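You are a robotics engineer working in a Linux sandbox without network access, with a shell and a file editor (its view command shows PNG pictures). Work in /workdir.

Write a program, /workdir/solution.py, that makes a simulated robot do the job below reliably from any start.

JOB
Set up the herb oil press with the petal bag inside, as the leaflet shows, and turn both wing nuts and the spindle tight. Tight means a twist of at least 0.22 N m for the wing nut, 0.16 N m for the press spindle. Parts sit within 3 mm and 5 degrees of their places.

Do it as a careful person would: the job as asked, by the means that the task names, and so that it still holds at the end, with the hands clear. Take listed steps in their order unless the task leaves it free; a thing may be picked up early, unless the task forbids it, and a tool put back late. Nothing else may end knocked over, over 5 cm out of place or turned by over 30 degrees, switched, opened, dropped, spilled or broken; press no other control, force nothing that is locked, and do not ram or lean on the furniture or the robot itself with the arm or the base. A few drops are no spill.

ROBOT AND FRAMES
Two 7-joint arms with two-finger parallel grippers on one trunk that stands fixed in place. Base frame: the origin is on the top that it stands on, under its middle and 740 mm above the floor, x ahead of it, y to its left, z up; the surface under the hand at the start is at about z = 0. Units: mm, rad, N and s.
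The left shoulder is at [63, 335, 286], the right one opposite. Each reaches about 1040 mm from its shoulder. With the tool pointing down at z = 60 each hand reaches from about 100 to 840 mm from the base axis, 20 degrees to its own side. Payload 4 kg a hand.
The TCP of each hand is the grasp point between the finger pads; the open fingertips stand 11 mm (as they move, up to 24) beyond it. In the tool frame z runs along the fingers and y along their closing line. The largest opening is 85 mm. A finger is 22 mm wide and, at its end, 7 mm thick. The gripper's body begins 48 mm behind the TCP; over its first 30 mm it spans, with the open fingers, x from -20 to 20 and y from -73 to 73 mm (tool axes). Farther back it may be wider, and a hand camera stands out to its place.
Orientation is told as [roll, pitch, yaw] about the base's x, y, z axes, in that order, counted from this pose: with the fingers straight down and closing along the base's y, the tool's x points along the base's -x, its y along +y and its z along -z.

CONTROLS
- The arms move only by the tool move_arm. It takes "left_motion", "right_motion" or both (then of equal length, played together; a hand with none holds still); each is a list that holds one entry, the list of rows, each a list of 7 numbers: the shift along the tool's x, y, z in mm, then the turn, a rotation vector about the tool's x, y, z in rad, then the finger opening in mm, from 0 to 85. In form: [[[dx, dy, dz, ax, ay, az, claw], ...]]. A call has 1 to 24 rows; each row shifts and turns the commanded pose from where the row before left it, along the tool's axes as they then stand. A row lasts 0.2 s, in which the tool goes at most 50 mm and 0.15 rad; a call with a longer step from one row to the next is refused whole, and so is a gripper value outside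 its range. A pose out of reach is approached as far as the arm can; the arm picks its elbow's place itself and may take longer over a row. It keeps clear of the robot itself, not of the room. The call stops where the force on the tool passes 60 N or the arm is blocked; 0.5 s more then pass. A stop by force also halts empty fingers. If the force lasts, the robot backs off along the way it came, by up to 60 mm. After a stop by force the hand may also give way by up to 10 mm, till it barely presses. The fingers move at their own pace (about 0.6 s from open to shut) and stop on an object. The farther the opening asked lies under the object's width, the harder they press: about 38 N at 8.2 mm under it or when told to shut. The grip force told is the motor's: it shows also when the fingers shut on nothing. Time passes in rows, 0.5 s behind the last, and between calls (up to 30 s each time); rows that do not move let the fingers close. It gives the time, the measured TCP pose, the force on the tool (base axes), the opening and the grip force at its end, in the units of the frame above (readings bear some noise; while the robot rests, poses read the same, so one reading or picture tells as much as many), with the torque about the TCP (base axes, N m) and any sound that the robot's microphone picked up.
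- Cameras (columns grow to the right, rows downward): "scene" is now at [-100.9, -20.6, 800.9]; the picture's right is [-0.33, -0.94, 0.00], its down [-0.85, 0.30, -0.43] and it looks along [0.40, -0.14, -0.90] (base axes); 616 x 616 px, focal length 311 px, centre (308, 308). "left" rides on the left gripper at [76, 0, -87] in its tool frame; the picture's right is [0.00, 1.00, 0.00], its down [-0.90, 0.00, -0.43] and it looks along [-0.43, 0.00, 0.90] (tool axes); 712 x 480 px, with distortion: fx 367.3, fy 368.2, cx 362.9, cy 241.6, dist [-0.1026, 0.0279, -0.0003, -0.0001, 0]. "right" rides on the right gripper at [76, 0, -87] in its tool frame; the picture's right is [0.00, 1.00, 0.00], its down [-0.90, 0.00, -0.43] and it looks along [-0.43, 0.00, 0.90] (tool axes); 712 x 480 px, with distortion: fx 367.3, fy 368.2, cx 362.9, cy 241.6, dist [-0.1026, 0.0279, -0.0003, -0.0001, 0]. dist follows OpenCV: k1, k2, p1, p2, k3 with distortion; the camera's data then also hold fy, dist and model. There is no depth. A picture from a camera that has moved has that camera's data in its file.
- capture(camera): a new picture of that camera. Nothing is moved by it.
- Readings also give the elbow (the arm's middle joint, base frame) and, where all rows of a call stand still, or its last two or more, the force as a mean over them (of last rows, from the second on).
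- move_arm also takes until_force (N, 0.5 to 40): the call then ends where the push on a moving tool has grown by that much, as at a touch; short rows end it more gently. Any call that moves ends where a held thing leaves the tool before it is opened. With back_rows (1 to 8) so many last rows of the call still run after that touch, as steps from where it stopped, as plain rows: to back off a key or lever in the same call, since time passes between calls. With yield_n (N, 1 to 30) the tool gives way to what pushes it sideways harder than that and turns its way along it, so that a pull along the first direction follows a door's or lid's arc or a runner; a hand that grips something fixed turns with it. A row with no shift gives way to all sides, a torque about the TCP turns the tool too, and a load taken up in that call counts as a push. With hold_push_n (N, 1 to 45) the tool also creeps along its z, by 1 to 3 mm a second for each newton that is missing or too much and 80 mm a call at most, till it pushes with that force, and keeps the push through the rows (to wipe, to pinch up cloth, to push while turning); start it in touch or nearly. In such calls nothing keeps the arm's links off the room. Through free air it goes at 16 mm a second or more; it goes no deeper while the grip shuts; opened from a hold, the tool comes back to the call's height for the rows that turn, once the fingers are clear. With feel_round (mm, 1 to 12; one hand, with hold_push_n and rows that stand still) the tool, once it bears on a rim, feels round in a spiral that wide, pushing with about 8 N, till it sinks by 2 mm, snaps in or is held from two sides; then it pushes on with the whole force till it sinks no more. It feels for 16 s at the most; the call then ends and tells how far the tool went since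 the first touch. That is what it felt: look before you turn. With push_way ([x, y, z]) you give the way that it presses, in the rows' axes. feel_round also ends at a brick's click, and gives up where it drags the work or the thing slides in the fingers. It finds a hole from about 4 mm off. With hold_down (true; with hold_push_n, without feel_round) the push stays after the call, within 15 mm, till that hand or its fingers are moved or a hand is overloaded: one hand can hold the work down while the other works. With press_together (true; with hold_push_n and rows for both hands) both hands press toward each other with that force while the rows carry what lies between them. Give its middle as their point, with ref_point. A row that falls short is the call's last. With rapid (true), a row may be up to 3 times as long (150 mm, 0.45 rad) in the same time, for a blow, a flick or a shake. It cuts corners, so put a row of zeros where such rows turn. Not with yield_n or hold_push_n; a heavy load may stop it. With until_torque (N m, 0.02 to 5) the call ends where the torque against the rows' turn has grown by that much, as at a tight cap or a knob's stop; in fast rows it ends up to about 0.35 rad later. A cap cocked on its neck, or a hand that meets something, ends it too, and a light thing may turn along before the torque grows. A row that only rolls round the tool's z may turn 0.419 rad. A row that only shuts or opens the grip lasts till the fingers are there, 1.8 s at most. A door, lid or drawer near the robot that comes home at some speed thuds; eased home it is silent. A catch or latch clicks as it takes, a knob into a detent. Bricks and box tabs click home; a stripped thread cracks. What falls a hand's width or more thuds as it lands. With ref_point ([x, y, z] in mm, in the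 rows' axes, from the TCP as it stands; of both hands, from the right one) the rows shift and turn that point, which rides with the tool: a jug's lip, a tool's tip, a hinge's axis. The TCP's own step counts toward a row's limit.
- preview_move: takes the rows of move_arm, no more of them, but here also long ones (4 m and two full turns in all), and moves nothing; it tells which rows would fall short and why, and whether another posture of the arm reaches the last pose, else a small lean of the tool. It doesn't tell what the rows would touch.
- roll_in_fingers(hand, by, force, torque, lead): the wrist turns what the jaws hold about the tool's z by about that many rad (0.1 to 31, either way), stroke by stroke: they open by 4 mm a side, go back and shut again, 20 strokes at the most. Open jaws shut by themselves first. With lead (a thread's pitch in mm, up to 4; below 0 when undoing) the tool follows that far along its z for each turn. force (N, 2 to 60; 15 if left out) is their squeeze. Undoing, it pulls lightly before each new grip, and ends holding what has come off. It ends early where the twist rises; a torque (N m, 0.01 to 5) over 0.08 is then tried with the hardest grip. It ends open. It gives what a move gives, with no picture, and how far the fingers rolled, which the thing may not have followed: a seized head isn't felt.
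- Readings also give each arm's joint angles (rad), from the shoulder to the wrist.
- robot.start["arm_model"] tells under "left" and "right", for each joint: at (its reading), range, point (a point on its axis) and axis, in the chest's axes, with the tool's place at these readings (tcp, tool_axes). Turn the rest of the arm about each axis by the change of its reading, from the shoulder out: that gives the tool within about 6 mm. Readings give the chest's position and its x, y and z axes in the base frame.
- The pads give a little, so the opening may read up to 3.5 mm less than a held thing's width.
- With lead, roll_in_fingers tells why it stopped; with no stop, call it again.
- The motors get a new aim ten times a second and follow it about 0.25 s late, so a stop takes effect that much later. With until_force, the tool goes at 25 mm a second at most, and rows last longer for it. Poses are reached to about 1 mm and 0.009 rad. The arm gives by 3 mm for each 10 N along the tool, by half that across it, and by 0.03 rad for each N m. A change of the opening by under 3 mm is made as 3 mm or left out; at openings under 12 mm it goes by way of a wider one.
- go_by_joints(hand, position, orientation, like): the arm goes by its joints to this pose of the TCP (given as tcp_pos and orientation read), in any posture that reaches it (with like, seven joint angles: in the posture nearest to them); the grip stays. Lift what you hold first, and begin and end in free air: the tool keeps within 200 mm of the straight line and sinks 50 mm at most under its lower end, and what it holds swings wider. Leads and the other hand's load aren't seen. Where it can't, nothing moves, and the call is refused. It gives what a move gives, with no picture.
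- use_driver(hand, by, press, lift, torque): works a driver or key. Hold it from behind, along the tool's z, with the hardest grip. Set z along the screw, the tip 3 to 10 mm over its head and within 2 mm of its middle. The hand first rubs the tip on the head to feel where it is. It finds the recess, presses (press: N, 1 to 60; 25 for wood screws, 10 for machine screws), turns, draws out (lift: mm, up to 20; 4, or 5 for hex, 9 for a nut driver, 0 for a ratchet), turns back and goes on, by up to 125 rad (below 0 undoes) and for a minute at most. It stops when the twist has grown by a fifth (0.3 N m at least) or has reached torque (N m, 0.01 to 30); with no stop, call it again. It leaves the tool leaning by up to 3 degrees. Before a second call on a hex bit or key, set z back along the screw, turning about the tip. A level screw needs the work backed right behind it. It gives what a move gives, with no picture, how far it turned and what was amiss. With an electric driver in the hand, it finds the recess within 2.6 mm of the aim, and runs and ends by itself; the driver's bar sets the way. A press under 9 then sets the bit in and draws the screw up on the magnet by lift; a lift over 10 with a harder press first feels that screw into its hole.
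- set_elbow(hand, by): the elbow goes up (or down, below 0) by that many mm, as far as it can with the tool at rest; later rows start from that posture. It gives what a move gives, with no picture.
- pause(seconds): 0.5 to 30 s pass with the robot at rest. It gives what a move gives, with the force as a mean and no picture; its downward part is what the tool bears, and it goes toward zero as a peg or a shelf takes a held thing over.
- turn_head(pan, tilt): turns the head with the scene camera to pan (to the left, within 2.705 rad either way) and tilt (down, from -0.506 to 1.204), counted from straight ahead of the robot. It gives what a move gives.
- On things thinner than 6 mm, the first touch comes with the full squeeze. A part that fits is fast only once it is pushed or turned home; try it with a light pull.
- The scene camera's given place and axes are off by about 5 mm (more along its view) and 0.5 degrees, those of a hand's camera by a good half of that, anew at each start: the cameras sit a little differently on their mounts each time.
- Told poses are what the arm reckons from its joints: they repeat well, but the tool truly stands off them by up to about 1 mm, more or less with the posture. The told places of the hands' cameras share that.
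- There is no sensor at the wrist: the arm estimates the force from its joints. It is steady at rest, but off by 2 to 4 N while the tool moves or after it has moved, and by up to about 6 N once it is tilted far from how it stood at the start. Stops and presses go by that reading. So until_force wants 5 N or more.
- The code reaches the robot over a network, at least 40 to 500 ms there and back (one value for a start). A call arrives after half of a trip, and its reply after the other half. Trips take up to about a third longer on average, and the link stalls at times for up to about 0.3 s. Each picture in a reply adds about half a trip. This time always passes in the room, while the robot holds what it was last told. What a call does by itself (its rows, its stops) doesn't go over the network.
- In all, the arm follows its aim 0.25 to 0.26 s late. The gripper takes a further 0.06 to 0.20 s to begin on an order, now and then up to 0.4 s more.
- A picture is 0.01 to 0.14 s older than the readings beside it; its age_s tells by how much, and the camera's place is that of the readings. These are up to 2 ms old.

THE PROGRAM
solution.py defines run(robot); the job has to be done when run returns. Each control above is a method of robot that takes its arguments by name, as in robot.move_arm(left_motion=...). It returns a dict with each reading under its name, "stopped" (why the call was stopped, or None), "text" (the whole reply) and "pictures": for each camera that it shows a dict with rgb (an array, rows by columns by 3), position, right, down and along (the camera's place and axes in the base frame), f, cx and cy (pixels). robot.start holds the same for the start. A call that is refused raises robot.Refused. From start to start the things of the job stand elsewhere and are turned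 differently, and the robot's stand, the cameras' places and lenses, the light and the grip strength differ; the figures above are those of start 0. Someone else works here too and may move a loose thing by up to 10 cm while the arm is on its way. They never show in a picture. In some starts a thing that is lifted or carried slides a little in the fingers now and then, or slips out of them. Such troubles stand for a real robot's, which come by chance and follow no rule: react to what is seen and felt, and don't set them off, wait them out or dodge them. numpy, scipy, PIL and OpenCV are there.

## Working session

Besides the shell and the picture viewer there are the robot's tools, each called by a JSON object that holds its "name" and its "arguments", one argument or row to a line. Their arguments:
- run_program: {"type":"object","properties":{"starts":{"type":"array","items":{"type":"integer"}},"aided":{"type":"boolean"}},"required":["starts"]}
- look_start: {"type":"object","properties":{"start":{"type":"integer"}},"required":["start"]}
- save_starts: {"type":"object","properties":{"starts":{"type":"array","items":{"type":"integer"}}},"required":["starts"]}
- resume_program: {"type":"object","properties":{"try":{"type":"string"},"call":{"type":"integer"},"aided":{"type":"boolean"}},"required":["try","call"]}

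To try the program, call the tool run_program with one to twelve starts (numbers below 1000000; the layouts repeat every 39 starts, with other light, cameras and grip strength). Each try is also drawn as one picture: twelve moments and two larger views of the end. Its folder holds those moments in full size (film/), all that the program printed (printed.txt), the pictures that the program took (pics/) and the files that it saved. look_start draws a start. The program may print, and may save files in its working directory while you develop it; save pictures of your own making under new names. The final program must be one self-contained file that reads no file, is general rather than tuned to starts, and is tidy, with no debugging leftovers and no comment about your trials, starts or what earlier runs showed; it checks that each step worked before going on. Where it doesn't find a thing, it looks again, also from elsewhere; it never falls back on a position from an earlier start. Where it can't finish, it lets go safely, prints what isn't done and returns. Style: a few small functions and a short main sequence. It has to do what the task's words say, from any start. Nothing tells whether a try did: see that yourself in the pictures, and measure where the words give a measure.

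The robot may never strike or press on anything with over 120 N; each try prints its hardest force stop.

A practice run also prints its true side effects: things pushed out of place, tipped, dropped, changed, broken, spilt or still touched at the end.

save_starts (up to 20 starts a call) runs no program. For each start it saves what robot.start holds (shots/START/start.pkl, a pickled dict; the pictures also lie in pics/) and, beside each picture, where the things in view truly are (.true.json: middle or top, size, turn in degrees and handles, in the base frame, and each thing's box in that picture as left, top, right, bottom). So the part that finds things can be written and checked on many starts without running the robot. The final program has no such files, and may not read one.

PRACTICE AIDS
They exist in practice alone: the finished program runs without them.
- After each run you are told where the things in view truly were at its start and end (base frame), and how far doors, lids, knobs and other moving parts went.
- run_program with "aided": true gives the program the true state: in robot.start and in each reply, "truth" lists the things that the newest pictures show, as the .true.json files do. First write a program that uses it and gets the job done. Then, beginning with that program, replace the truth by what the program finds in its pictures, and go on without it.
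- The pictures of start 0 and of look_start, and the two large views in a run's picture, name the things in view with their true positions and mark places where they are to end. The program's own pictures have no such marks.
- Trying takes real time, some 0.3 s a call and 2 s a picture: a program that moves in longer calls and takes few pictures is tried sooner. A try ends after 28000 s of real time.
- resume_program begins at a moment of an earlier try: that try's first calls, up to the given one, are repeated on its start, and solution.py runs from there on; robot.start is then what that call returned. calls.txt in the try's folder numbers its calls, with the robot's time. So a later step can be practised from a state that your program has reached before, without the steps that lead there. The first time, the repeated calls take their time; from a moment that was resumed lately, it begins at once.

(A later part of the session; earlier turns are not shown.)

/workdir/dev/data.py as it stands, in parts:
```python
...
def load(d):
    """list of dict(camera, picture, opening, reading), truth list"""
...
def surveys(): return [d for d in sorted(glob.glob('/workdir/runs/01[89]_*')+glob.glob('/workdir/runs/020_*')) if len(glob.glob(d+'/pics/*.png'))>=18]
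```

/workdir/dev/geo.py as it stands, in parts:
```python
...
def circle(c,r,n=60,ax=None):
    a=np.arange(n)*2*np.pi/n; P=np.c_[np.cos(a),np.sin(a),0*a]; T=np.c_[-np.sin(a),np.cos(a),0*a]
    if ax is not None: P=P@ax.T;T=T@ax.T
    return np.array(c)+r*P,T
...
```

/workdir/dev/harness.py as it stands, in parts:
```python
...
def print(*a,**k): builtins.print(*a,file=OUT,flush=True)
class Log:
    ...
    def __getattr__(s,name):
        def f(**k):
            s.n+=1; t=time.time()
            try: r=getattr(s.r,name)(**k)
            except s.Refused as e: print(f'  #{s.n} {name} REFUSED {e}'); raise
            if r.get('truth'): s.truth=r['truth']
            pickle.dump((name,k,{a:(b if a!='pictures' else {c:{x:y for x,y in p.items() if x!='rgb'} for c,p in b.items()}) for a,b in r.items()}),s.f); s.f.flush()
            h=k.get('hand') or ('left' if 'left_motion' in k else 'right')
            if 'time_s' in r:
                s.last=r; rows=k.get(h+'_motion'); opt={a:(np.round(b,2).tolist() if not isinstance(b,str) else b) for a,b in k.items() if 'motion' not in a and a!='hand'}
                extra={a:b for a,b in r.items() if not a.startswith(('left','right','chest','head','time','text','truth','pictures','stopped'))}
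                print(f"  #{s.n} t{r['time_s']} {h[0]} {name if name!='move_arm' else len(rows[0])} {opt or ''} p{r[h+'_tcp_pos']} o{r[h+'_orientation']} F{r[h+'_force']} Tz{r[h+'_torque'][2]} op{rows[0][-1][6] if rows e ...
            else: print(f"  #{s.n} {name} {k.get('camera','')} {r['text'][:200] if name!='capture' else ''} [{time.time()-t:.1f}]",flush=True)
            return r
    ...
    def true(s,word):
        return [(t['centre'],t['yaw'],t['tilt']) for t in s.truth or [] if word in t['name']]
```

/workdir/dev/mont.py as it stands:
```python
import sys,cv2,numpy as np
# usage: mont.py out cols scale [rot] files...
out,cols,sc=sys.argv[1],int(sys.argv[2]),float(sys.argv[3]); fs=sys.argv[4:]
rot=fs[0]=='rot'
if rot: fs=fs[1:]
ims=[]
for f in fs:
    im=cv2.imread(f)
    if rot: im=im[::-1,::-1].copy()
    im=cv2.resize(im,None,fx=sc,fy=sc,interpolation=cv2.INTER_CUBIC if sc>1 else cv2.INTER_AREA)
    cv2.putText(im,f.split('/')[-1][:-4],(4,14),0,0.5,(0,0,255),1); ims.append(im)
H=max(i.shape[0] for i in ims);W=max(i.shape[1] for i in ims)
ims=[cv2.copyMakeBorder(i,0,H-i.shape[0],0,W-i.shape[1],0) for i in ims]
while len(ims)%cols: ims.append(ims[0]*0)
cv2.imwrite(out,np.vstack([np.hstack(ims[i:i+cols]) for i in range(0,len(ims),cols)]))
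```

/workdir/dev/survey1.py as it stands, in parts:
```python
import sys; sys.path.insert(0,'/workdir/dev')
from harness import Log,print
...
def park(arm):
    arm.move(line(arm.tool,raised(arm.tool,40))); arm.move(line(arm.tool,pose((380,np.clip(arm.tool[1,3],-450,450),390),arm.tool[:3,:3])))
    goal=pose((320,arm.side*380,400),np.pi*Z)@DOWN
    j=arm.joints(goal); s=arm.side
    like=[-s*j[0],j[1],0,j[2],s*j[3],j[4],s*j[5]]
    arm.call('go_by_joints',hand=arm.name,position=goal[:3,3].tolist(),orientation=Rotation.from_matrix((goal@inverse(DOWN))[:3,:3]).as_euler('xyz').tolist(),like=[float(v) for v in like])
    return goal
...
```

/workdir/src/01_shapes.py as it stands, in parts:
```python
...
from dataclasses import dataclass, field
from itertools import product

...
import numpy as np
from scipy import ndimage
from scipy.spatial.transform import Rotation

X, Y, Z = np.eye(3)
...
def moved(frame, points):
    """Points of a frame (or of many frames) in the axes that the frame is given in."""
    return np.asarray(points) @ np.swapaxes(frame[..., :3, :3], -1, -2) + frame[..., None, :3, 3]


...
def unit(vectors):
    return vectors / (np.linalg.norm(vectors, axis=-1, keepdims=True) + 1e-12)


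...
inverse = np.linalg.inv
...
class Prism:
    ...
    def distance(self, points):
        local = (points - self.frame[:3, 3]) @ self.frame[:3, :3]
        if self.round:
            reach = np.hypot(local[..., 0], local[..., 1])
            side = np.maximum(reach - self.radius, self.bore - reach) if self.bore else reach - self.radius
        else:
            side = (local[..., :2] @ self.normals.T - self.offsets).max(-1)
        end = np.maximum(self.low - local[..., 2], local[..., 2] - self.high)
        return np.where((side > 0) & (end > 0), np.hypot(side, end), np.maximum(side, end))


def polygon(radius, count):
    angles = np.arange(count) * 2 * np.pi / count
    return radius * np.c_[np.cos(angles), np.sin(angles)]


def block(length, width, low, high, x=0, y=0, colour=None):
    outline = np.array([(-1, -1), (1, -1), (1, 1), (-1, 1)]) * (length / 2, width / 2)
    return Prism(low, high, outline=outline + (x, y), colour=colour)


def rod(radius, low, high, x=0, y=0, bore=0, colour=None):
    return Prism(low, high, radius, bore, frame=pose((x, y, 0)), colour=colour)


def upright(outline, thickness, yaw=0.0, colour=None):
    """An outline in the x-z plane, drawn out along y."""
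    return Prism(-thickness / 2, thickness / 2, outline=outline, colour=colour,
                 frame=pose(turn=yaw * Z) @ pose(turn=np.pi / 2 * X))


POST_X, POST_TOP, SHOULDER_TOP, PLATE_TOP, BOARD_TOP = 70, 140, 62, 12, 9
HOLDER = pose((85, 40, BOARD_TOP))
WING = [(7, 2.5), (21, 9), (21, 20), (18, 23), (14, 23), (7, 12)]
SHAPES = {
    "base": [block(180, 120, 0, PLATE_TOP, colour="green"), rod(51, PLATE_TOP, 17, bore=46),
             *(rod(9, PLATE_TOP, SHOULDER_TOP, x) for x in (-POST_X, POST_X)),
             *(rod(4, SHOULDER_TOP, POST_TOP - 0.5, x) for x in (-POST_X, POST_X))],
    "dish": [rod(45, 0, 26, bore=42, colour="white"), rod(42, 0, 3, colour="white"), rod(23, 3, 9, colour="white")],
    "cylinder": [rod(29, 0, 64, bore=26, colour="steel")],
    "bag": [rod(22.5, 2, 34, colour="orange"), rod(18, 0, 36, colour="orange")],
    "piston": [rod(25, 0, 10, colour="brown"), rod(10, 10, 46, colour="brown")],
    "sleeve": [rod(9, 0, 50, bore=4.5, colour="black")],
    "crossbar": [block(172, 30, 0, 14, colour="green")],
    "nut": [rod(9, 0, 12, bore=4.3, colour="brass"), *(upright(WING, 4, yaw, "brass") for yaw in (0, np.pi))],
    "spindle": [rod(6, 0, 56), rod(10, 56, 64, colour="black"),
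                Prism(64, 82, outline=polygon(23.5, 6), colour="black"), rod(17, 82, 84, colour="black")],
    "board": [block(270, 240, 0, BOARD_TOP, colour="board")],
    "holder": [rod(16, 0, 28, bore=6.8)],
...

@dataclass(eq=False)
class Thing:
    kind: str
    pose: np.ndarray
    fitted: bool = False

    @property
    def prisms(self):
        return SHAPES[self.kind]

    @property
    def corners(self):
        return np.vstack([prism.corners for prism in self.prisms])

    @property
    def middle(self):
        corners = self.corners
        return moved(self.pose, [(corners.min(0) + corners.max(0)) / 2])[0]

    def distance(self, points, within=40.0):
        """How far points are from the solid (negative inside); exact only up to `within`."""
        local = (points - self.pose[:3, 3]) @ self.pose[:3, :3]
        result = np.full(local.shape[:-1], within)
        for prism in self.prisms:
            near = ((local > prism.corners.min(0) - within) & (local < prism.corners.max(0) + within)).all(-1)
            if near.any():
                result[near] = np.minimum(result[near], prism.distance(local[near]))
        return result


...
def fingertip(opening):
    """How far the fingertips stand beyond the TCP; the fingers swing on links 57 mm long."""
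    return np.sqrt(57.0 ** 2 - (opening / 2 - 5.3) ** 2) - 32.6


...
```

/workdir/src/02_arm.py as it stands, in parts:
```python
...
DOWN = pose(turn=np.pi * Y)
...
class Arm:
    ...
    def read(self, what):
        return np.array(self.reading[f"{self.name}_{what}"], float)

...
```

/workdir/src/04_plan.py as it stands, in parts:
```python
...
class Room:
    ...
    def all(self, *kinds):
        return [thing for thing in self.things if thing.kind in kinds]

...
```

View /workdir/v/a.png

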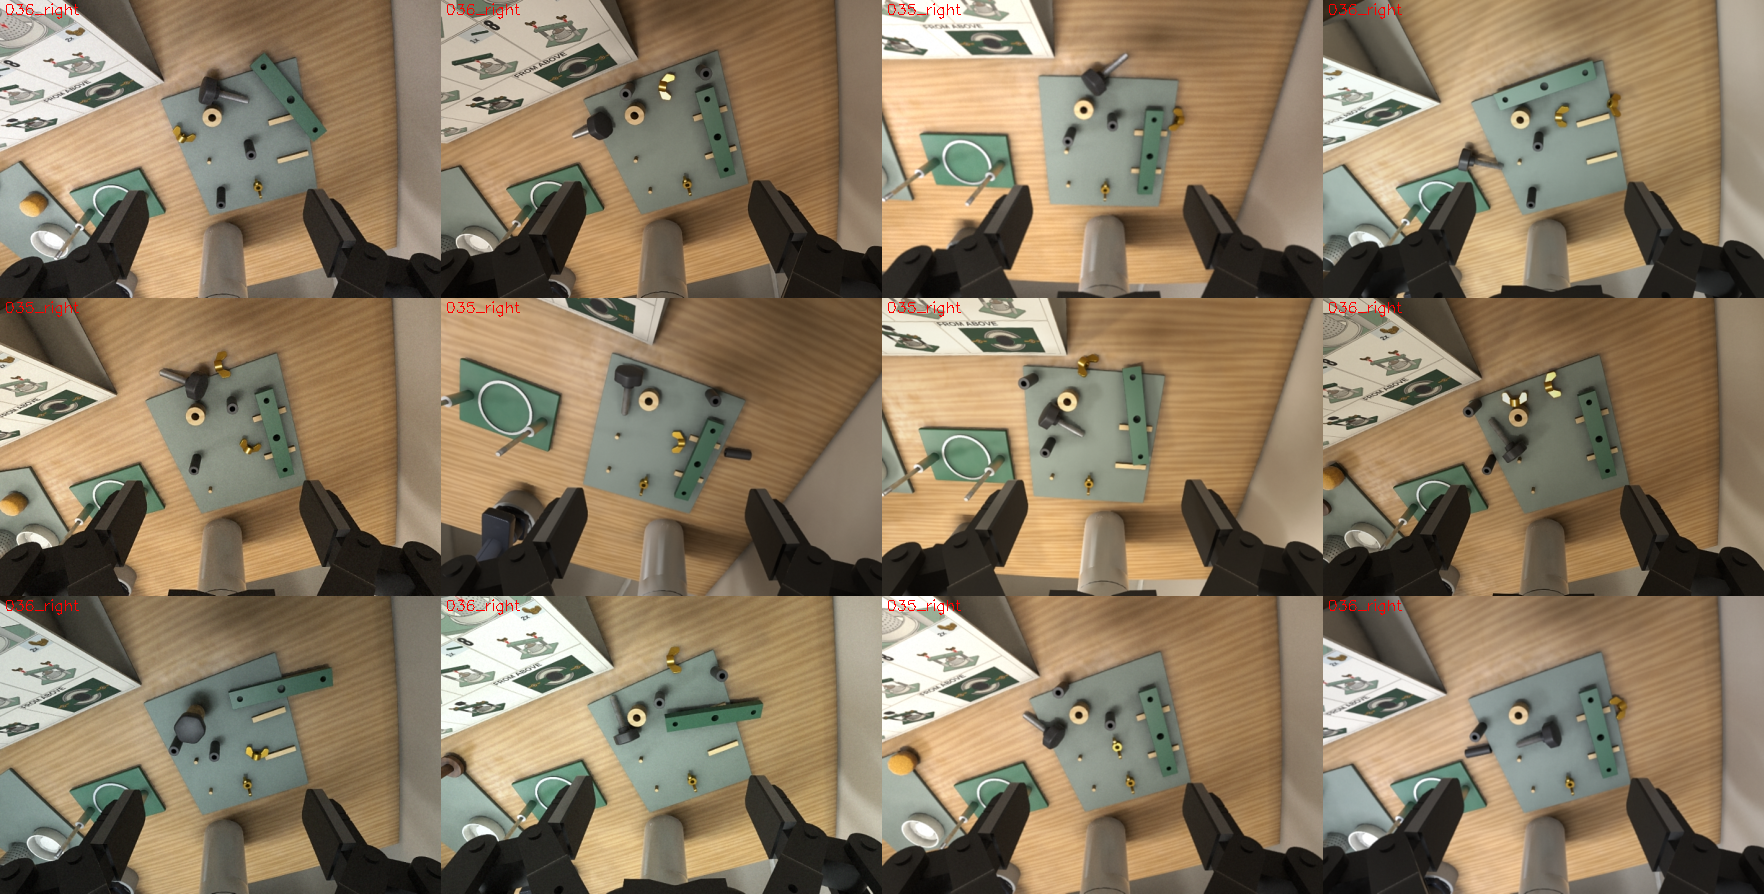

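```bash
cd /workdir && python3 - <<'EOF'
s=open('src/01_shapes.py').read()
s=s.replace('''        return np.where((side > 0) & (end > 0), np.hypot(side, end), np.maximum(side, end))
''','''        return np.where((side > 0) & (end > 0), np.hypot(side, end), np.maximum(side, end))

    def hides(self, points, eyes, skin=0.25):
        """Whether the lines from points to eyes pass through the solid."""
        start = (points - self.frame[:3, 3]) @ self.frame[:3, :3]
        way = (eyes - points) @ self.frame[:3, :3] + 1e-6
        low, high = ((z - start[..., 2]) / way[..., 2] for z in (self.low + skin, self.high - skin))
        enter, leave = np.maximum(np.minimum(low, high), 0), np.minimum(np.maximum(low, high), 1)
        if not self.round:
            rates = way[..., :2] @ self.normals.T
            crossings = (self.offsets - skin - start[..., :2] @ self.normals.T) / rates
            return (np.maximum(enter, np.where(rates < 0, crossings, 0).max(-1))
                    < np.minimum(leave, np.where(rates > 0, crossings, 1).min(-1)))
        speed = way[..., 0] ** 2 + way[..., 1] ** 2
        nearest = -(start[..., 0] * way[..., 0] + start[..., 1] * way[..., 1]) / speed
        miss = start[..., 0] ** 2 + start[..., 1] ** 2 - nearest ** 2 * speed
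        wall, bore = (np.sqrt(np.maximum(radius ** 2 - miss, 0) / speed)
                      for radius in (self.radius - skin, self.bore and self.bore + skin))
        enter, leave = np.maximum(enter - nearest, -wall), np.minimum(leave - nearest, wall)
        return (enter < leave) & ((enter < -bore) | (leave > bore))

    @cached_property
    def creases(self):
        """The sharp edges, cut into short pieces."""
        loops = [polygon(radius, int(np.clip(2 * radius, 10, 64))) for radius in (self.radius, self.bore) if radius]
        lines = [((*a, z), (*b, z)) for loop in loops or [self.outline] for z in (self.low, self.high)
                 for a, b in zip(loop, np.roll(loop, -1, axis=0))]
        if self.round:
            return np.array(lines) * np.r_[[1 / np.cos(np.pi / len(loops[0]))] * 2, 1]
        return np.vstack([pieces(*ends) for ends in lines + [((*xy, self.low), (*xy, self.high)) for xy in self.outline]])

    def edges(self, eyes):
        """For each eye, the two ends of each piece of the sharp edges and of the round side's outline."""
        lines = np.broadcast_to(self.creases, (len(eyes), *self.creases.shape))
        if self.round:
            local = (eyes - self.frame[:3, 3]) @ self.frame[:3, :3]
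            spread = np.arccos(np.minimum(self.radius / np.hypot(local[:, 0], local[:, 1]), 1))
            angles = np.arctan2(local[:, 1], local[:, 0]) + np.array([spread, -spread])
            feet = self.radius * np.stack([np.cos(angles), np.sin(angles), 0 * angles], -1)
            lines = np.concatenate([lines, *(feet[:, :, None, None] + pieces(self.low * Z, self.high * Z))], 1)
        return lines @ self.frame[:3, :3].T + self.frame[:3, 3]


def pieces(a, b):
    points = np.linspace(a, b, int(np.clip(np.linalg.norm(np.subtract(a, b)) / 3.5, 1, 24)) + 1)
    return np.stack([points[:-1], points[1:]], 1)
''')
s=s.replace("from itertools import product","from functools import cached_property\nfrom itertools import product")
s=s.replace("from scipy import ndimage\n","from scipy import ndimage\nfrom scipy.optimize import least_squares\n")
open('src/01_shapes.py','w').write(s)
EOF
cat > /tmp/crop.py <<'EOF'
import cv2,sys,numpy as np
# crop.py out zoom size file x y ...
out,z,s=sys.argv[1],int(sys.argv[2]),int(sys.argv[3]); a=sys.argv[4:]; ims=[]
for f,x,y in zip(a[::3],a[1::3],a[2::3]):
    im=cv2.getRectSubPix(cv2.imread(f),(s,s),(float(x),float(y))); ims.append((255*(cv2.resize(im,None,fx=z,fy=z,interpolation=cv2.INTER_CUBIC)/255)**.7).astype('u1'))
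cv2.imwrite(out,np.hstack(ims))
EOF
cp /tmp/crop.py dev/crop.py; ls runs/017_start35/pics/*.png; python3 dev/mont.py v/a.png 2 1 runs/005_start35/pics/0{67_left,74_right,79_right,84_right}.png
```

```text
runs/017_start35/pics/235_right.png
runs/017_start35/pics/247_right.png
runs/017_start35/pics/252_right.png
runs/017_start35/pics/254_right.png
```

View /workdir/v/a.png

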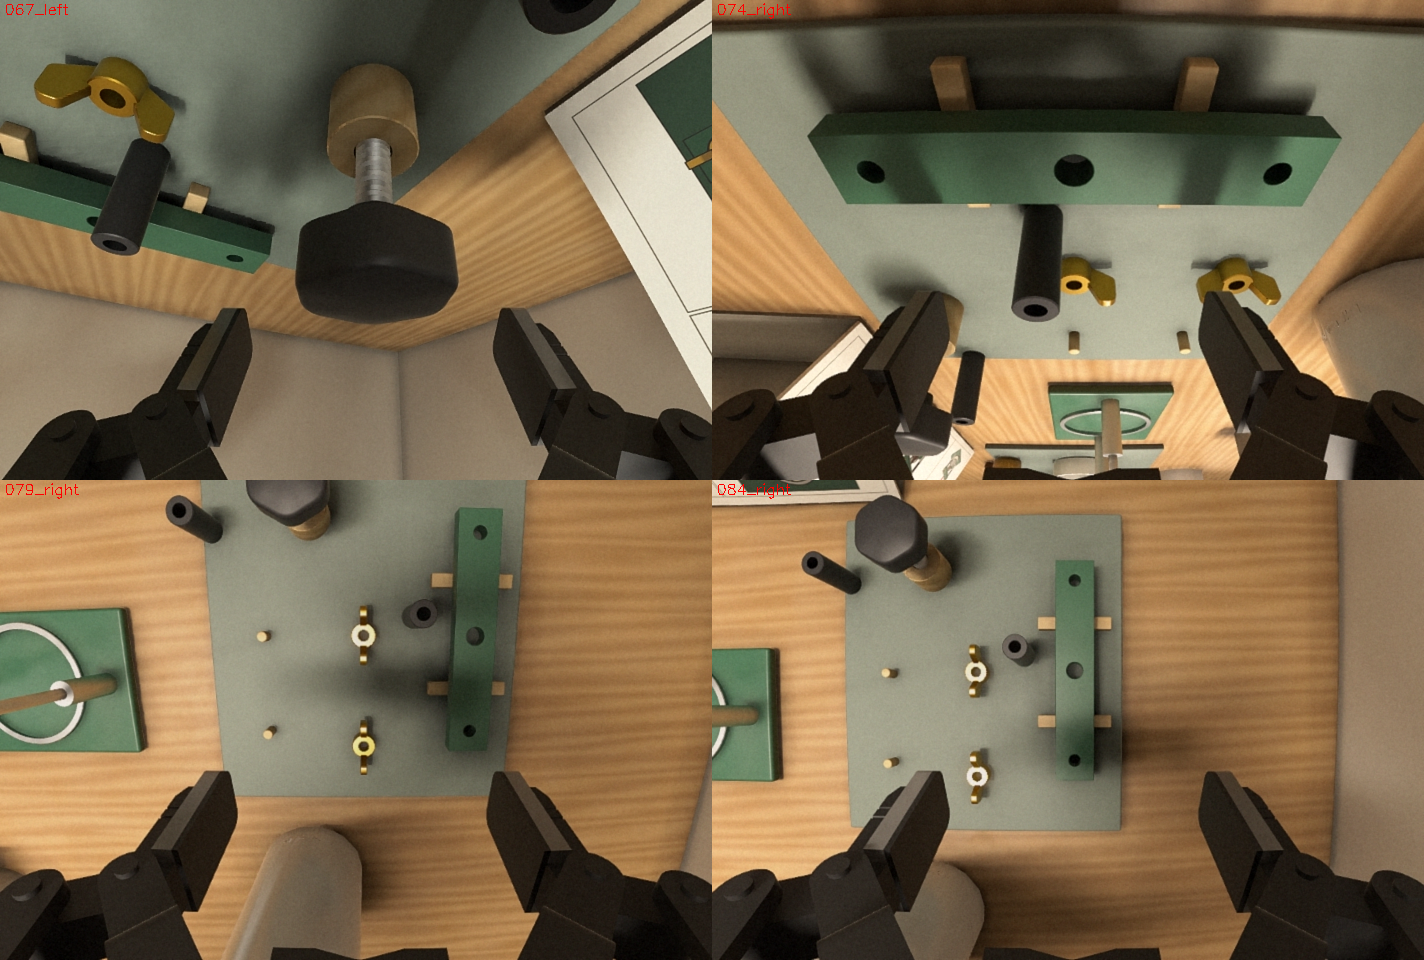

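```bash
cd /workdir && cat > src/03_vision.py <<'EOF'


# ---------------------------------------------------------------- pictures

EDGE_BINS = 8


def hand_model(tool, opening):
    """What of a hand hides things from its camera."""
    tip, y = fingertip(opening), opening / 2
    sides = [prism for side in (-1, 1) for prism in (block(26, 16, tip - 45, tip + 1.5, y=side * (y + 7)),
                                                     block(42, 70, -100, tip - 36, y=side * (y + 32)))]
    return Thing("hand", tool, [*sides, block(44, 90, -100, -46)])


class View:
    """A picture without distortion, and where it was taken from."""

    def __init__(self, picture, mount=None, hand=None):
        axes = Rotation.from_matrix(np.c_[picture["right"], picture["down"], picture["along"]]).as_matrix()
        self.told, self.mount, self.hand = pose(picture["position"], axes), pose() if mount is None else mount, hand
        self.focal = np.array([picture["f"], picture.get("fy", picture["f"])])
        self.centre = np.array([picture["cx"], picture["cy"]]) - 0.5
        lens = np.c_[np.r_[np.diag(self.focal), [[0, 0]]], [*self.centre, 1]]
        self.rgb = cv2.undistort(np.float32(picture["rgb"]), lens, np.array(picture.get("dist", [0] * 5), float))
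        self.smooth = cv2.GaussianBlur(self.rgb, (0, 0), 0.8)
        self.size = np.array(self.rgb.shape[1::-1])

    @property
    def pose(self):
        return self.told @ self.mount

    @property
    def eye(self):
        return self.pose[:3, 3]

    def project(self, points):
        local = (points - self.eye) @ self.pose[:3, :3]
        return local[..., :2] / np.maximum(local[..., 2:], 1) * self.focal + self.centre

    def slopes(self, points):
        """How the pixels of points change as the points move: 2 x 3 numbers for each."""
        return np.stack([self.project(points + 0.5 * axis) - self.project(points - 0.5 * axis) for axis in (X, Y, Z)], -1)

    def shows(self, points, things=()):
        """Which points are in the picture and not behind the hand or one of the things."""
        pixels = self.project(points)
        shown = ((pixels > 4) & (pixels < self.size - 5)).all(-1)
        for thing in [*things, *filter(None, [self.hand])]:
            shown[shown] = ~thing.hides(points[shown], self.eye)
        return shown

    def sample(self, image, pixels):
        flat = np.float32(pixels).reshape(-1, pixels.shape[-2], 2)
        values = cv2.remap(image, flat, None, cv2.INTER_LINEAR, borderMode=cv2.BORDER_REPLICATE)
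        return values.reshape(pixels.shape[:-1] + image.shape[2:])

    @cached_property
    def edginess(self):
        """For each direction across an edge, how sure it is (0 to 1) that a pixel lies on such an edge."""
        dx, dy = (cv2.Scharr(self.smooth, -1, *order) / 32 for order in ((1, 0), (0, 1)))
        xx, yy, xy = (dx * dx).mean(2), (dy * dy).mean(2), (dx * dy).mean(2)
        strength = np.sqrt(xx + yy) / (cv2.blur(self.smooth.mean(2), (5, 5)) + 40)
        strength = np.maximum(strength - 0.6 * cv2.blur(strength, (7, 7)), 0)
        sure = strength ** 2 / (strength ** 2 + 0.016 ** 2)
        across = np.arctan2(2 * xy, xx - yy)
        return np.array([sure * np.exp(2.5 * (np.cos(across - angle) - 1))
                         for angle in np.arange(EDGE_BINS, dtype=np.float32) * np.float32(2 * np.pi / EDGE_BINS)])


def seen_edges(thing, frames, view, others=()):
    """For each frame: the middles of the thing's edge pieces, their normals in the picture, and their length there."""
    eyes = moved(inverse(frames), [view.eye])
    lines = np.concatenate([prism.edges(eyes[:, 0]) for prism in thing.prisms], 1)
    middles, ends = lines.mean(2), [view.project(moved(frames, lines[:, :, end])) for end in (0, 1)]
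    points = moved(frames, middles)
    shown = ~np.any([prism.hides(middles, eyes) for prism in thing.prisms], 0)
    shown[shown] = view.shows(points[shown], others)
    along = ends[1] - ends[0]
    return points, unit(along[..., ::-1] * (1, -1)), np.linalg.norm(along, axis=-1) * shown


def edge_bins(normals):
    return np.round(np.arctan2(normals[..., 1], normals[..., 0]) * EDGE_BINS / np.pi).astype(int) % EDGE_BINS


def edge_support(thing, frames, shifts, views, others, slack):
    """For each frame and shift, the share of the visible edges' length that has an edge within `slack` mm."""
    found, length = np.zeros((len(frames), len(shifts))), np.full((len(frames), 1), 1e-6)
    middle = moved(frames, [thing.centre]).mean((0, 1))
    for view in views:
        points, normals, weights = seen_edges(thing, frames, view, others)
        if not weights.any():
            continue
        keep = np.argsort(-weights, axis=1)[:, :(weights > 0).sum(1).max()]
        pixels, bins, weights = (values[np.arange(len(frames))[:, None], keep] for values in
                                 (np.clip(view.project(points), 0, view.size - 1), edge_bins(normals), weights))
        slopes = view.slopes(middle)
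        steps, scale = np.round(shifts @ slopes.T).astype(int), np.linalg.norm(slopes, 2)
        reach, pad = int(np.clip(round(slack * scale), 1, 6)), np.abs(steps).max() + 1
        low, high = pixels.min((0, 1)).astype(int), pixels.max((0, 1)).astype(int) + 2 * pad + 1
        window = np.pad(view.edginess[:, max(low[1] - pad, 0):high[1] - pad, max(low[0] - pad, 0):high[0] - pad],
                        [(0, 0), *((max(pad - low[i], 0), pad + 1) for i in (1, 0))])
        window = np.array([cv2.blur(cv2.dilate(layer, np.ones((2 * reach + 1,) * 2, np.uint8)), (3, 3)) for layer in window])
        columns, rows = np.moveaxis(np.round(pixels).astype(int) - low + pad, -1, 0)
        index = (bins * window.shape[1] + rows) * window.shape[2] + columns
        values = window.ravel()[index[:, None] + (steps @ (1, window.shape[2]))[:, None]]
        found += (values @ np.float32(weights)[..., None])[..., 0] / scale
        length += weights.sum(1, keepdims=True) / scale
    return found / length


def edge_offsets(view, pixels, normals, reach):
    """How far along their normals from pixels the picture's nearest clear edge lies, and how clear it is."""
    offsets = np.arange(-reach - 1.5, reach + 1.6, 0.5)
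    colours = view.sample(view.smooth, pixels[:, None] + offsets[:, None] * normals[:, None])
    contrast = np.linalg.norm(colours[:, 2:] - colours[:, :-2], axis=-1)
    before, here, after, offsets = contrast[:, :-2], contrast[:, 1:-1], contrast[:, 2:], offsets[2:-2]
    sure = here / (here + 0.05 * (colours.mean((1, 2))[:, None] + 40))
    merit = np.where((here >= before) & (here > after), sure ** 3 * np.exp(-1.5 * (offsets / reach) ** 2), 0)
    best = np.arange(len(pixels)), merit.argmax(1)
    between = 0.25 * (after - before)[best] / np.maximum((2 * here - before - after)[best], 1e-6)
    return offsets[best[1]] + np.clip(between, -0.25, 0.25), sure[best] ** 3 * (merit[best] > 0)


FREE, FLAT = np.eye(6), np.eye(6)[[0, 1, 5]]


def refine(thing, frame, views, others=(), freedom=FREE, reaches=(4, 3, 3, 2, 2, 1.5)):
    """Moves a frame till the model's edges lie on the pictures'; `freedom` has the twists about its middle that are allowed."""
    for reach in reaches:
        middle, rows, offsets, weights = moved(frame, [thing.centre])[0], [], [], []
        for view in views:
            points, normals, lengths = (values[0] for values in seen_edges(thing, frame[None], view, others))
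            points, normals, lengths = points[lengths > 0], normals[lengths > 0], lengths[lengths > 0]
            if len(points):
                pulls = (normals[:, None] @ view.slopes(points))[:, 0]
                offset, sure = edge_offsets(view, view.project(points), normals, reach)
                rows.append(np.c_[pulls, np.cross(points - middle, pulls) / 20] @ freedom.T)
                offsets.append(offset)
                weights.append(sure * np.minimum(lengths, 6))
        if not rows:
            break
        rows, offsets, weights, step = np.vstack(rows), np.hstack(offsets), np.hstack(weights), np.zeros(len(freedom))
        for scale in (reach, reach / 2, reach / 3):
            weighted = rows.T * (weights / (1 + ((offsets - rows @ step) / scale) ** 2) ** 2)
            step = np.linalg.solve(weighted @ rows + 0.3 * np.eye(len(freedom)), weighted @ offsets)
        twist = step @ freedom
        frame = pose(middle + twist[:3], twist[3:] / 20) @ pose(-middle) @ frame
    return frame


def grid(*axes):
    return np.stack(np.meshgrid(*axes, indexing="ij"), -1).reshape(-1, len(axes))


def best_frames(thing, frames, shifts, views, others, slack, count):
    """The frames that fit the pictures best, each at its best shift."""
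    support = edge_support(thing, frames, shifts, views, others, slack)
    return [pose(shifts[support[i].argmax()]) @ frames[i] for i in np.argsort(-support.max(1))[:count]]


def support_of(thing, frame, views, others=()):
    return edge_support(thing, frame[None], np.zeros((1, 3)), views, others, 0)[0, 0]
EOF
python3 - <<'EOF'
s=open('/workdir/src/01_shapes.py').read()
a=s.index('@dataclass(eq=False)'); b=s.index('    def distance(self, points, within=40.0):\n        """How far')
s=s[:a]+'''class Thing:
    """A solid model at a pose."""

    def __init__(self, kind, frame, prisms=None):
        self.kind, self.pose, self.prisms = kind, frame, prisms or SHAPES[kind]
        self.corners = np.vstack([prism.corners for prism in self.prisms])
        self.centre = (self.corners.min(0) + self.corners.max(0)) / 2
        self.radius = np.linalg.norm(self.corners - self.centre, axis=1).max()

    @property
    def middle(self):
        return moved(self.pose, [self.centre])[0]

    def hides(self, points, eye):
        """Whether the thing stands between points and an eye."""
        rays, aim = unit(points - eye), self.middle - eye
        hidden = (rays @ aim) ** 2 > aim @ aim - self.radius ** 2
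        if hidden.any():
            local, eye = moved(inverse(self.pose), points[hidden]), moved(inverse(self.pose), [eye])
            hidden[hidden] = np.any([prism.hides(local, eye) for prism in self.prisms], 0)
        return hidden

'''+s[b:]
s=s.replace('''"crossbar": [block(172, 30, 0, 14, colour="green")],''','''"crossbar": [block(172, 30, 0, 14, colour="green"), rod(6.3, 0, 14), *(rod(4.6, 0, 14, x) for x in (-POST_X, POST_X))],''')
s=s.replace("POST_X, POST_TOP, SHOULDER_TOP, PLATE_TOP, BOARD_TOP = 70, 140, 62, 12, 9","POST_X, POST_TOP, SHOULDER_TOP, PLATE_TOP, BOARD_TOP = 70, 140, 61, 12, 9")
open('/workdir/src/01_shapes.py','w').write(s)
EOF
cat > dev/lib.py <<'EOF'
"""dev: the program's sources as a module, plus drawing"""
import glob,sys,time
sys.path.insert(0,'/workdir/dev')
exec(compile(''.join(open(f).read() for f in sorted(glob.glob('/workdir/src/0*.py'))),'/tmp/lib_src.py','exec'))
open('/tmp/lib_src.py','w').write(''.join(open(f).read() for f in sorted(glob.glob('/workdir/src/0*.py'))))
from data import load,surveys,log
np.set_printoptions(precision=2,suppress=True,linewidth=200); cv2.setNumThreads(1)
def tool_of(r,h): return pose(r[h+'_tcp_pos'],Rotation.from_euler('xyz',r[h+'_orientation']).as_matrix())@DOWN
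def views_of(shots,mounts):
    return [View(s['picture'],mounts.get(s['camera']),None if s['camera']=='scene' else hand_model(tool_of(s['reading'],s['camera']),s['reading'][s['camera']+'_opening'])) for s in shots]
def draw(view,things,focus=None,size=300,others=(),label='',half=None):
    if focus is None: s=1; c=view.size/2; W,H=view.size
    else:
        c=view.project(focus.middle); h=half or np.linalg.norm(view.slopes(focus.middle),2)*focus.radius*1.15; s=size/2/h; W=H=size
    M=np.array([[s,0,W/2-s*c[0]],[0,s,H/2-s*c[1]]]); im=cv2.warpAffine(view.rgb[...,::-1].copy(),M,(int(W),int(H)),flags=cv2.INTER_CUBIC)
    im=(255*(np.clip(im,0,255)/255.)**.75).astype('u1')
    for t in things:
        P,n,w=seen_edges(t,t.pose[None],view,[o for o in others if o is not t])
        for p in view.project(P[w>0])@M[:,:2].T+M[:,2]: cv2.circle(im,(int(p[0]*4),int(p[1]*4)),3,(255,0,255),-1,cv2.LINE_AA,2)
    cv2.putText(im,label,(2,12),0,.42,(0,0,0),3);cv2.putText(im,label,(2,12),0,.42,(0,255,255),1)
    return im
def sheet(ims,cols,out='/workdir/v/a.png'):
    ims=list(ims); H=max(i.shape[0] for i in ims);W=max(i.shape[1] for i in ims)
    ims=[cv2.copyMakeBorder(i,0,H-i.shape[0],0,W-i.shape[1],0) for i in ims]
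    while len(ims)%cols: ims.append(ims[0]*0)
    cv2.imwrite(out,np.vstack([np.hstack(ims[i:i+cols]) for i in range(0,len(ims),cols)]))
EOF
cat > /tmp/t1.py <<'EOF'
import sys; sys.path.insert(0,'/workdir/dev')
from lib import *
ims=[]
for d in surveys()[:6]:
    shots,tr=load(d); T={t['kind']:t for t in tr}; V=views_of(shots,{})
    B=pose(np.array(T['base']['centre'])*(1,1,0),np.radians(T['base']['yaw'])*Z); base=Thing('base',B)
    for vs in (V[4:8],V[11:15]):
        t=time.time(); fits=[]
        for v in vs:
            r=np.arange(-21,22,3.); f=best_frames(base,(B@pose((5,-8,0),0.02*Z))[None],grid(r,r,[-6,0,6]),[v],(),1.5,1)[0]
            f=refine(base,f,[v],reaches=(6,4,3,3,2,2,1.5,1.5)); fits.append(f)
            if len(ims)<6: ims.append(draw(v,[Thing('base',f)],Thing('base',f),600))
        pts=np.array([(90,60,12),(-90,60,12),(90,-60,12),(-90,-60,12),(70,0,100),(-70,0,100.)])
        def res(x):
            M=pose(x[:3],x[3:6]/100); Bx=pose((*x[6:8],0),x[8]/100*Z)@pose(B[:3,3]*0); Bx=pose((*(B[:2,3]+x[6:8]),0),B[:3,:3]@pose(turn=x[8]/100*Z)[:3,:3])
            return np.r_[np.ravel([moved(v.told@M@inverse(v.told)@f,pts)-moved(Bx,pts) for v,f in zip(vs,fits)]),x[:3]*.1,x[3:6]*.5]
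        r=least_squares(res,np.zeros(9)); print(d[-7:],r.x,'rms',np.sqrt((r.fun[:-6].reshape(-1,3)**2).mean(0)),np.array([support_of(base,f,[v]) for f,v in zip(fits,vs)]),round(time.time()-t,2))
sheet(ims,3)
EOF
python3 /tmp/t1.py
```

```text
_start1 [-2.22  0.16 -2.53 -0.04  0.05  0.11  0.59  0.47 -0.41] rms [0.17 0.1  0.31] [0.85 0.87 0.88 0.85] 0.39
_start1 [-2.39  0.27  0.42  0.51 -0.34 -0.02  0.66 -0.17 -0.28] rms [0.06 0.13 0.28] [0.85 0.86 0.87 0.89] 0.35
start27 [-2.18  3.93  3.7   0.13  0.08  0.01 -0.09 -0.75 -0.74] rms [0.16 0.17 0.38] [0.88 0.9  0.88 0.87] 0.23
start27 [ 0.14 -0.67  1.   -0.08 -0.07 -0.07  0.64 -0.11 -0.42] rms [0.23 0.17 0.51] [0.85 0.86 0.88 0.87] 0.23
_start4 [-4.44 -0.13  2.16  0.83  1.15 -0.88  0.07 -1.27  2.19] rms [1.4  1.88 4.29] [0.59 0.87 0.87 0.87] 0.24
_start4 [ -0.18   2.75 -12.23   0.36  -0.11  -0.     0.72   0.     0.32] rms [0.15 0.14 0.29] [0.88 0.88 0.89 0.89] 0.23
_start0 [ 0.87 -1.37 -7.1  -0.03  0.19  0.02 -0.45  0.36  0.13] rms [0.18 0.11 0.13] [0.87 0.89 0.88 0.87] 0.24
_start0 [-1.14 -0.2  -2.36  0.23  0.45  0.21 -0.89  1.52  0.55] rms [0.16 0.15 0.29] [0.89 0.87 0.88 0.89] 0.23
start12 [-1.18  0.39 -5.98  0.03  0.27  0.09  0.29  0.24 -0.09] rms [0.12 0.13 0.16] [0.83 0.85 0.87 0.85] 0.23
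start12 [ 0.95  3.07 -2.93 -0.3   0.21  0.04  0.55 -0.11  0.16] rms [0.12 0.07 0.15] [0.86 0.85 0.83 0.87] 0.22
start14 [ 1.67  4.2  -4.51 -0.07  0.14  0.08  0.44  0.68 -0.09] rms [0.16 0.07 0.15] [0.83 0.87 0.86 0.86] 0.23
start14 [ 1.08  0.19 -6.04 -0.1   0.23  0.05 -0.15  0.66 -0.26] rms [0.11 0.09 0.15] [0.87 0.87 0.88 0.89] 0.22
```

View /workdir/v/a.png

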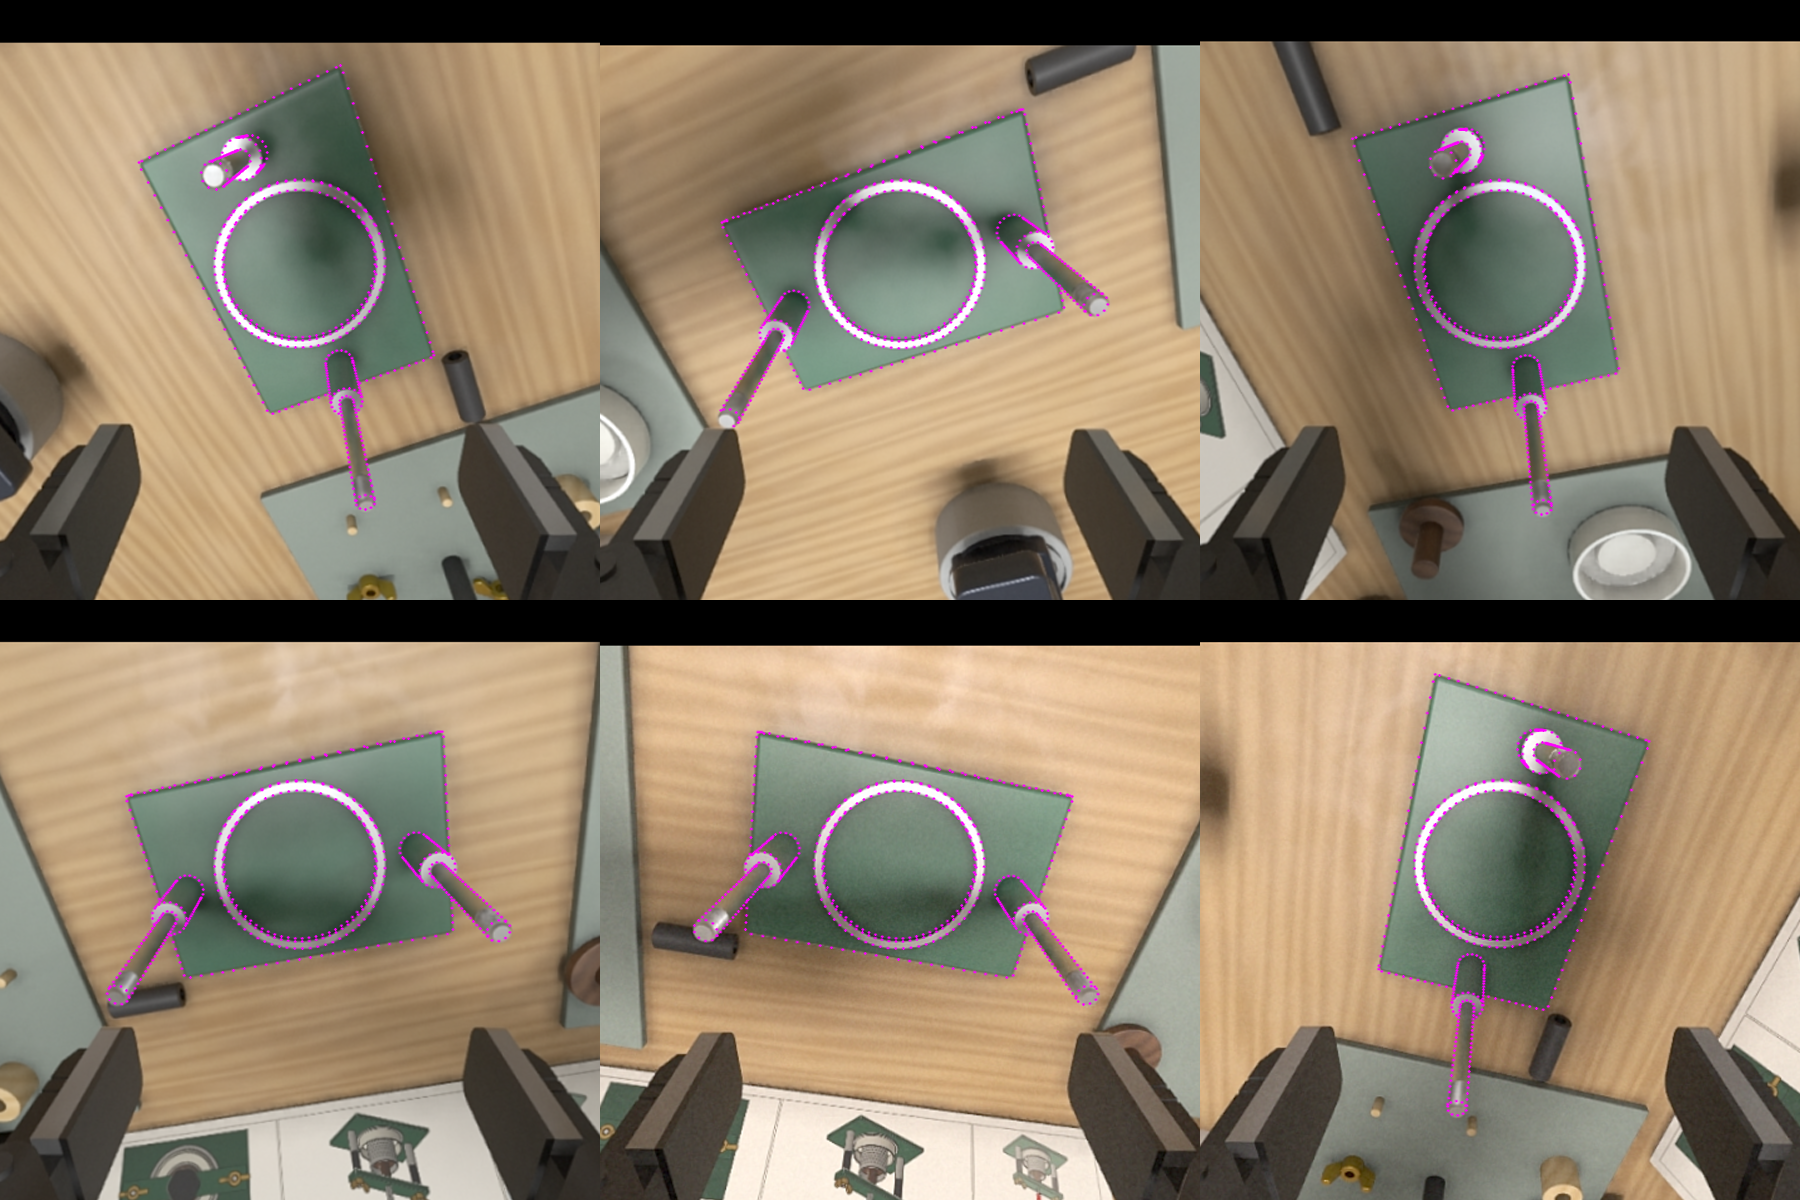

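```bash
cd /workdir && cat > dev/dims.py <<'EOF'
from lib import *
def dims(make,p,inst,iters=4,free=FREE):
    """inst: list of [frame,views,others]"""
    p=dict(p); keys=list(p)
    for it in range(iters):
        th=Thing('x',pose(),make(**p)); H=np.eye(len(keys))*3.; g=np.zeros(len(keys)); E=[]
        var=[Thing('x',pose(),make(**{**p,k:p[k]+1e-4})) for k in keys]
        for I in inst:
            f=I[0]=refine(th,I[0],I[1],I[2],free,reaches=(2,2,1.5)); A=[];O=[];W=[]; mid=moved(f,[th.centre])[0]
            for v in I[1]:
                P,n,w=(a[0] for a in seen_edges(th,f[None],v,I[2])); ok=w>0
                if not ok.any(): continue
                pull=(n[ok][:,None]@v.slopes(P[ok]))[:,0]; o,s=edge_offsets(v,v.project(P[ok]),n[ok],2.5)
                D=[]
                for t in var:
                    Q=seen_edges(t,f[None],v)[0][0]; D.append(((Q-P)[ok]*pull).sum(1)/1e-4 if len(Q)==len(P) else 0*o)
                A.append(np.c_[np.c_[pull,np.cross(P[ok]-mid,pull)/20]@free.T,np.array(D).T]);O.append(o);W.append(s*np.minimum(w[ok],6)/(1+(o/.8)**2)**2)
            A=np.vstack(A);O=np.hstack(O);W=np.hstack(W); h=(A.T*W)@A; b=(A.T*W)@O; m=len(free); hi=np.linalg.inv(h[:m,:m]+.3*np.eye(m))
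            H+=h[m:,m:]-h[m:,:m]@hi@h[:m,m:]; g+=b[m:]-h[m:,:m]@hi@b[:m]; E.append(np.median(np.abs(O)))
        s=np.linalg.solve(H,g)
        for k,x in zip(keys,s): p[k]+=float(np.clip(x*1.3,-1,1))
        print(round(np.mean(E),3),{k:round(x,2) for k,x in p.items()})
    return p
EOF
cat > /tmp/t2.py <<'EOF'
import sys; sys.path.insert(0,'/workdir/dev')
from dims import *
inst=[]
for d in surveys()[:8]:
    shots,tr=load(d); T={t['kind']:t for t in tr}; V=views_of(shots[4:8]+shots[11:15],{})
    B=pose(np.array(T['base']['centre'])*(1,1,0),np.radians(T['base']['yaw'])*Z); base=Thing('base',B)
    for v in V[::2]:
        r=np.arange(-12,13,3.); f=best_frames(base,B[None],grid(r,r,[-6,0,6]),[v],(),1.5,1)[0]
        f=refine(base,f,[v],reaches=(6,4,3,3,2,2,1.5,1.5))
        if support_of(base,f,[v])>.8: inst.append([f,[v],()])
def make(W,pt,ro,ri,rt,px,sr,st,pr,top):
    return [block(180,W,0,pt),rod(ro,pt,rt,bore=ri),*(rod(sr,pt,st,x) for x in (-px,px)),*(rod(pr,st,top,x) for x in (-px,px))]
dims(make,dict(W=120,pt=12,ro=51,ri=46,rt=17,px=70,sr=9,st=61,pr=4,top=139.5),inst,8)
EOF
python3 /tmp/t2.py
```

```text
0.297 {'W': 119.79, 'pt': 12.0, 'ro': 50.77, 'ri': 45.96, 'rt': 17.41, 'px': 70.3, 'sr': 8.98, 'st': 62.0, 'pr': 3.93, 'top': 138.87}
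0.202 {'W': 119.77, 'pt': 11.27, 'ro': 50.75, 'ri': 45.95, 'rt': 16.73, 'px': 70.33, 'sr': 9.02, 'st': 61.09, 'pr': 3.92, 'top': 137.99}
0.202 {'W': 119.79, 'pt': 10.55, 'ro': 50.75, 'ri': 45.95, 'rt': 16.01, 'px': 70.33, 'sr': 9.03, 'st': 60.36, 'pr': 3.92, 'top': 137.23}
0.199 {'W': 119.81, 'pt': 9.88, 'ro': 50.75, 'ri': 45.94, 'rt': 15.37, 'px': 70.33, 'sr': 9.03, 'st': 59.69, 'pr': 3.92, 'top': 136.5}
0.198 {'W': 119.84, 'pt': 9.25, 'ro': 50.74, 'ri': 45.94, 'rt': 14.77, 'px': 70.32, 'sr': 9.03, 'st': 59.1, 'pr': 3.92, 'top': 135.82}
0.197 {'W': 119.86, 'pt': 8.67, 'ro': 50.73, 'ri': 45.93, 'rt': 14.25, 'px': 70.31, 'sr': 9.03, 'st': 58.56, 'pr': 3.92, 'top': 135.16}
0.197 {'W': 119.88, 'pt': 8.1, 'ro': 50.73, 'ri': 45.93, 'rt': 13.71, 'px': 70.29, 'sr': 9.03, 'st': 58.04, 'pr': 3.92, 'top': 134.48}
0.194 {'W': 119.9, 'pt': 7.62, 'ro': 50.72, 'ri': 45.92, 'rt': 13.27, 'px': 70.28, 'sr': 9.03, 'st': 57.58, 'pr': 3.92, 'top': 133.85}
```

```bash
cd /workdir && python3 - <<'EOF'
s=open('/tmp/t2.py').read()
a=s.index('def make')
s=s[:a]+'''def make(L,W,pt,ro,ri,rt,sr,pr,top,tr,tt):
    px=70;st=61
    return [block(L,W,pt-11,pt),rod(ro,12,rt,bore=ri),*(rod(sr,12,st,x) for x in (-px,px)),*(rod(pr,st,top,x) for x in (-px,px)),*(rod(tr,top,tt,x) for x in (-px,px))]
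dims(make,dict(L=179.3,W=119.3,pt=11.2,ro=50.6,ri=45.8,rt=16.5,sr=9,pr=4,top=137,tr=3,tt=140),inst,6)
'''
open('/tmp/t2.py','w').write(s)
EOF
python3 /tmp/t2.py; grep -h -A8 '"press base"' shots/0/pics/000_scene.true.json | head -0; python3 - <<'EOF'
import json
for t in json.load(open('/workdir/shots/35/pics/000_scene.true.json'))['things']: print(t['name'],t['size'],t['centre'],t['foot_top_z'])
EOF
```

```text
0.225 {'L': 180.04, 'W': 119.78, 'pt': 10.2, 'ro': 50.68, 'ri': 45.86, 'rt': 15.85, 'sr': 9.04, 'pr': 3.92, 'top': 136.99, 'tr': 2.96, 'tt': 140.1}
0.206 {'L': 180.41, 'W': 120.08, 'pt': 9.2, 'ro': 50.76, 'ri': 45.94, 'rt': 15.38, 'sr': 9.05, 'pr': 3.92, 'top': 136.96, 'tr': 2.96, 'tt': 140.12}
0.21 {'L': 180.8, 'W': 120.36, 'pt': 8.52, 'ro': 50.85, 'ri': 46.02, 'rt': 14.79, 'sr': 9.08, 'pr': 3.92, 'top': 136.98, 'tr': 2.96, 'tt': 140.07}
0.23 {'L': 181.22, 'W': 120.63, 'pt': 7.72, 'ro': 50.95, 'ri': 46.11, 'rt': 14.09, 'sr': 9.11, 'pr': 3.93, 'top': 136.97, 'tr': 2.95, 'tt': 139.98}
0.253 {'L': 181.71, 'W': 120.94, 'pt': 6.72, 'ro': 51.07, 'ri': 46.2, 'rt': 13.11, 'sr': 9.16, 'pr': 3.93, 'top': 136.87, 'tr': 2.95, 'tt': 139.75}
0.259 {'L': 181.98, 'W': 121.12, 'pt': 5.74, 'ro': 51.15, 'ri': 46.25, 'rt': 12.25, 'sr': 9.21, 'pr': 3.93, 'top': 136.61, 'tr': 2.96, 'tt': 139.37}
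press base [180.0, 120.0, 140.0] [238.0, -98.0, 70.0] [0.0, 140.0]
drip dish [90.0, 90.0, 26.0] [212.0, 147.0, 22.0] [9.0, 35.0]
perforated cylinder [58.0, 58.0, 64.0] [220.0, 247.0, 41.0] [9.0, 73.0]
petal bag [46.0, 46.0, 36.0] [381.0, 135.0, 27.0] [9.0, 45.0]
wooden piston [50.0, 50.0, 46.0] [418.0, 226.0, 29.0] [-3.0, 61.0]
crossbar [172.0, 30.0, 14.0] [273.0, -458.0, 24.0] [17.0, 31.0]
spacer sleeve [18.0, 18.0, 50.0] [287.0, -416.0, 34.0] [9.0, 59.0]
spacer sleeve [18.0, 18.0, 50.0] [351.0, -265.0, 34.0] [9.0, 59.0]
wing nut [42.0, 18.0, 23.0] [188.0, -378.0, 21.0] [9.0, 32.0]
wing nut [42.0, 18.0, 23.0] [273.0, -378.0, 21.0] [9.0, 32.0]
press spindle [46.0, 46.0, 84.0] [358.0, -338.0, 51.0] [9.0, 93.0]
press leaflet [420.0, 193.0, 265.0] [525.0, -98.0, 133.0] [0.0, 265.0]
screw board [240.0, 270.0, 37.0] [273.0, -378.0, 19.0] [0.0, 37.0]
```

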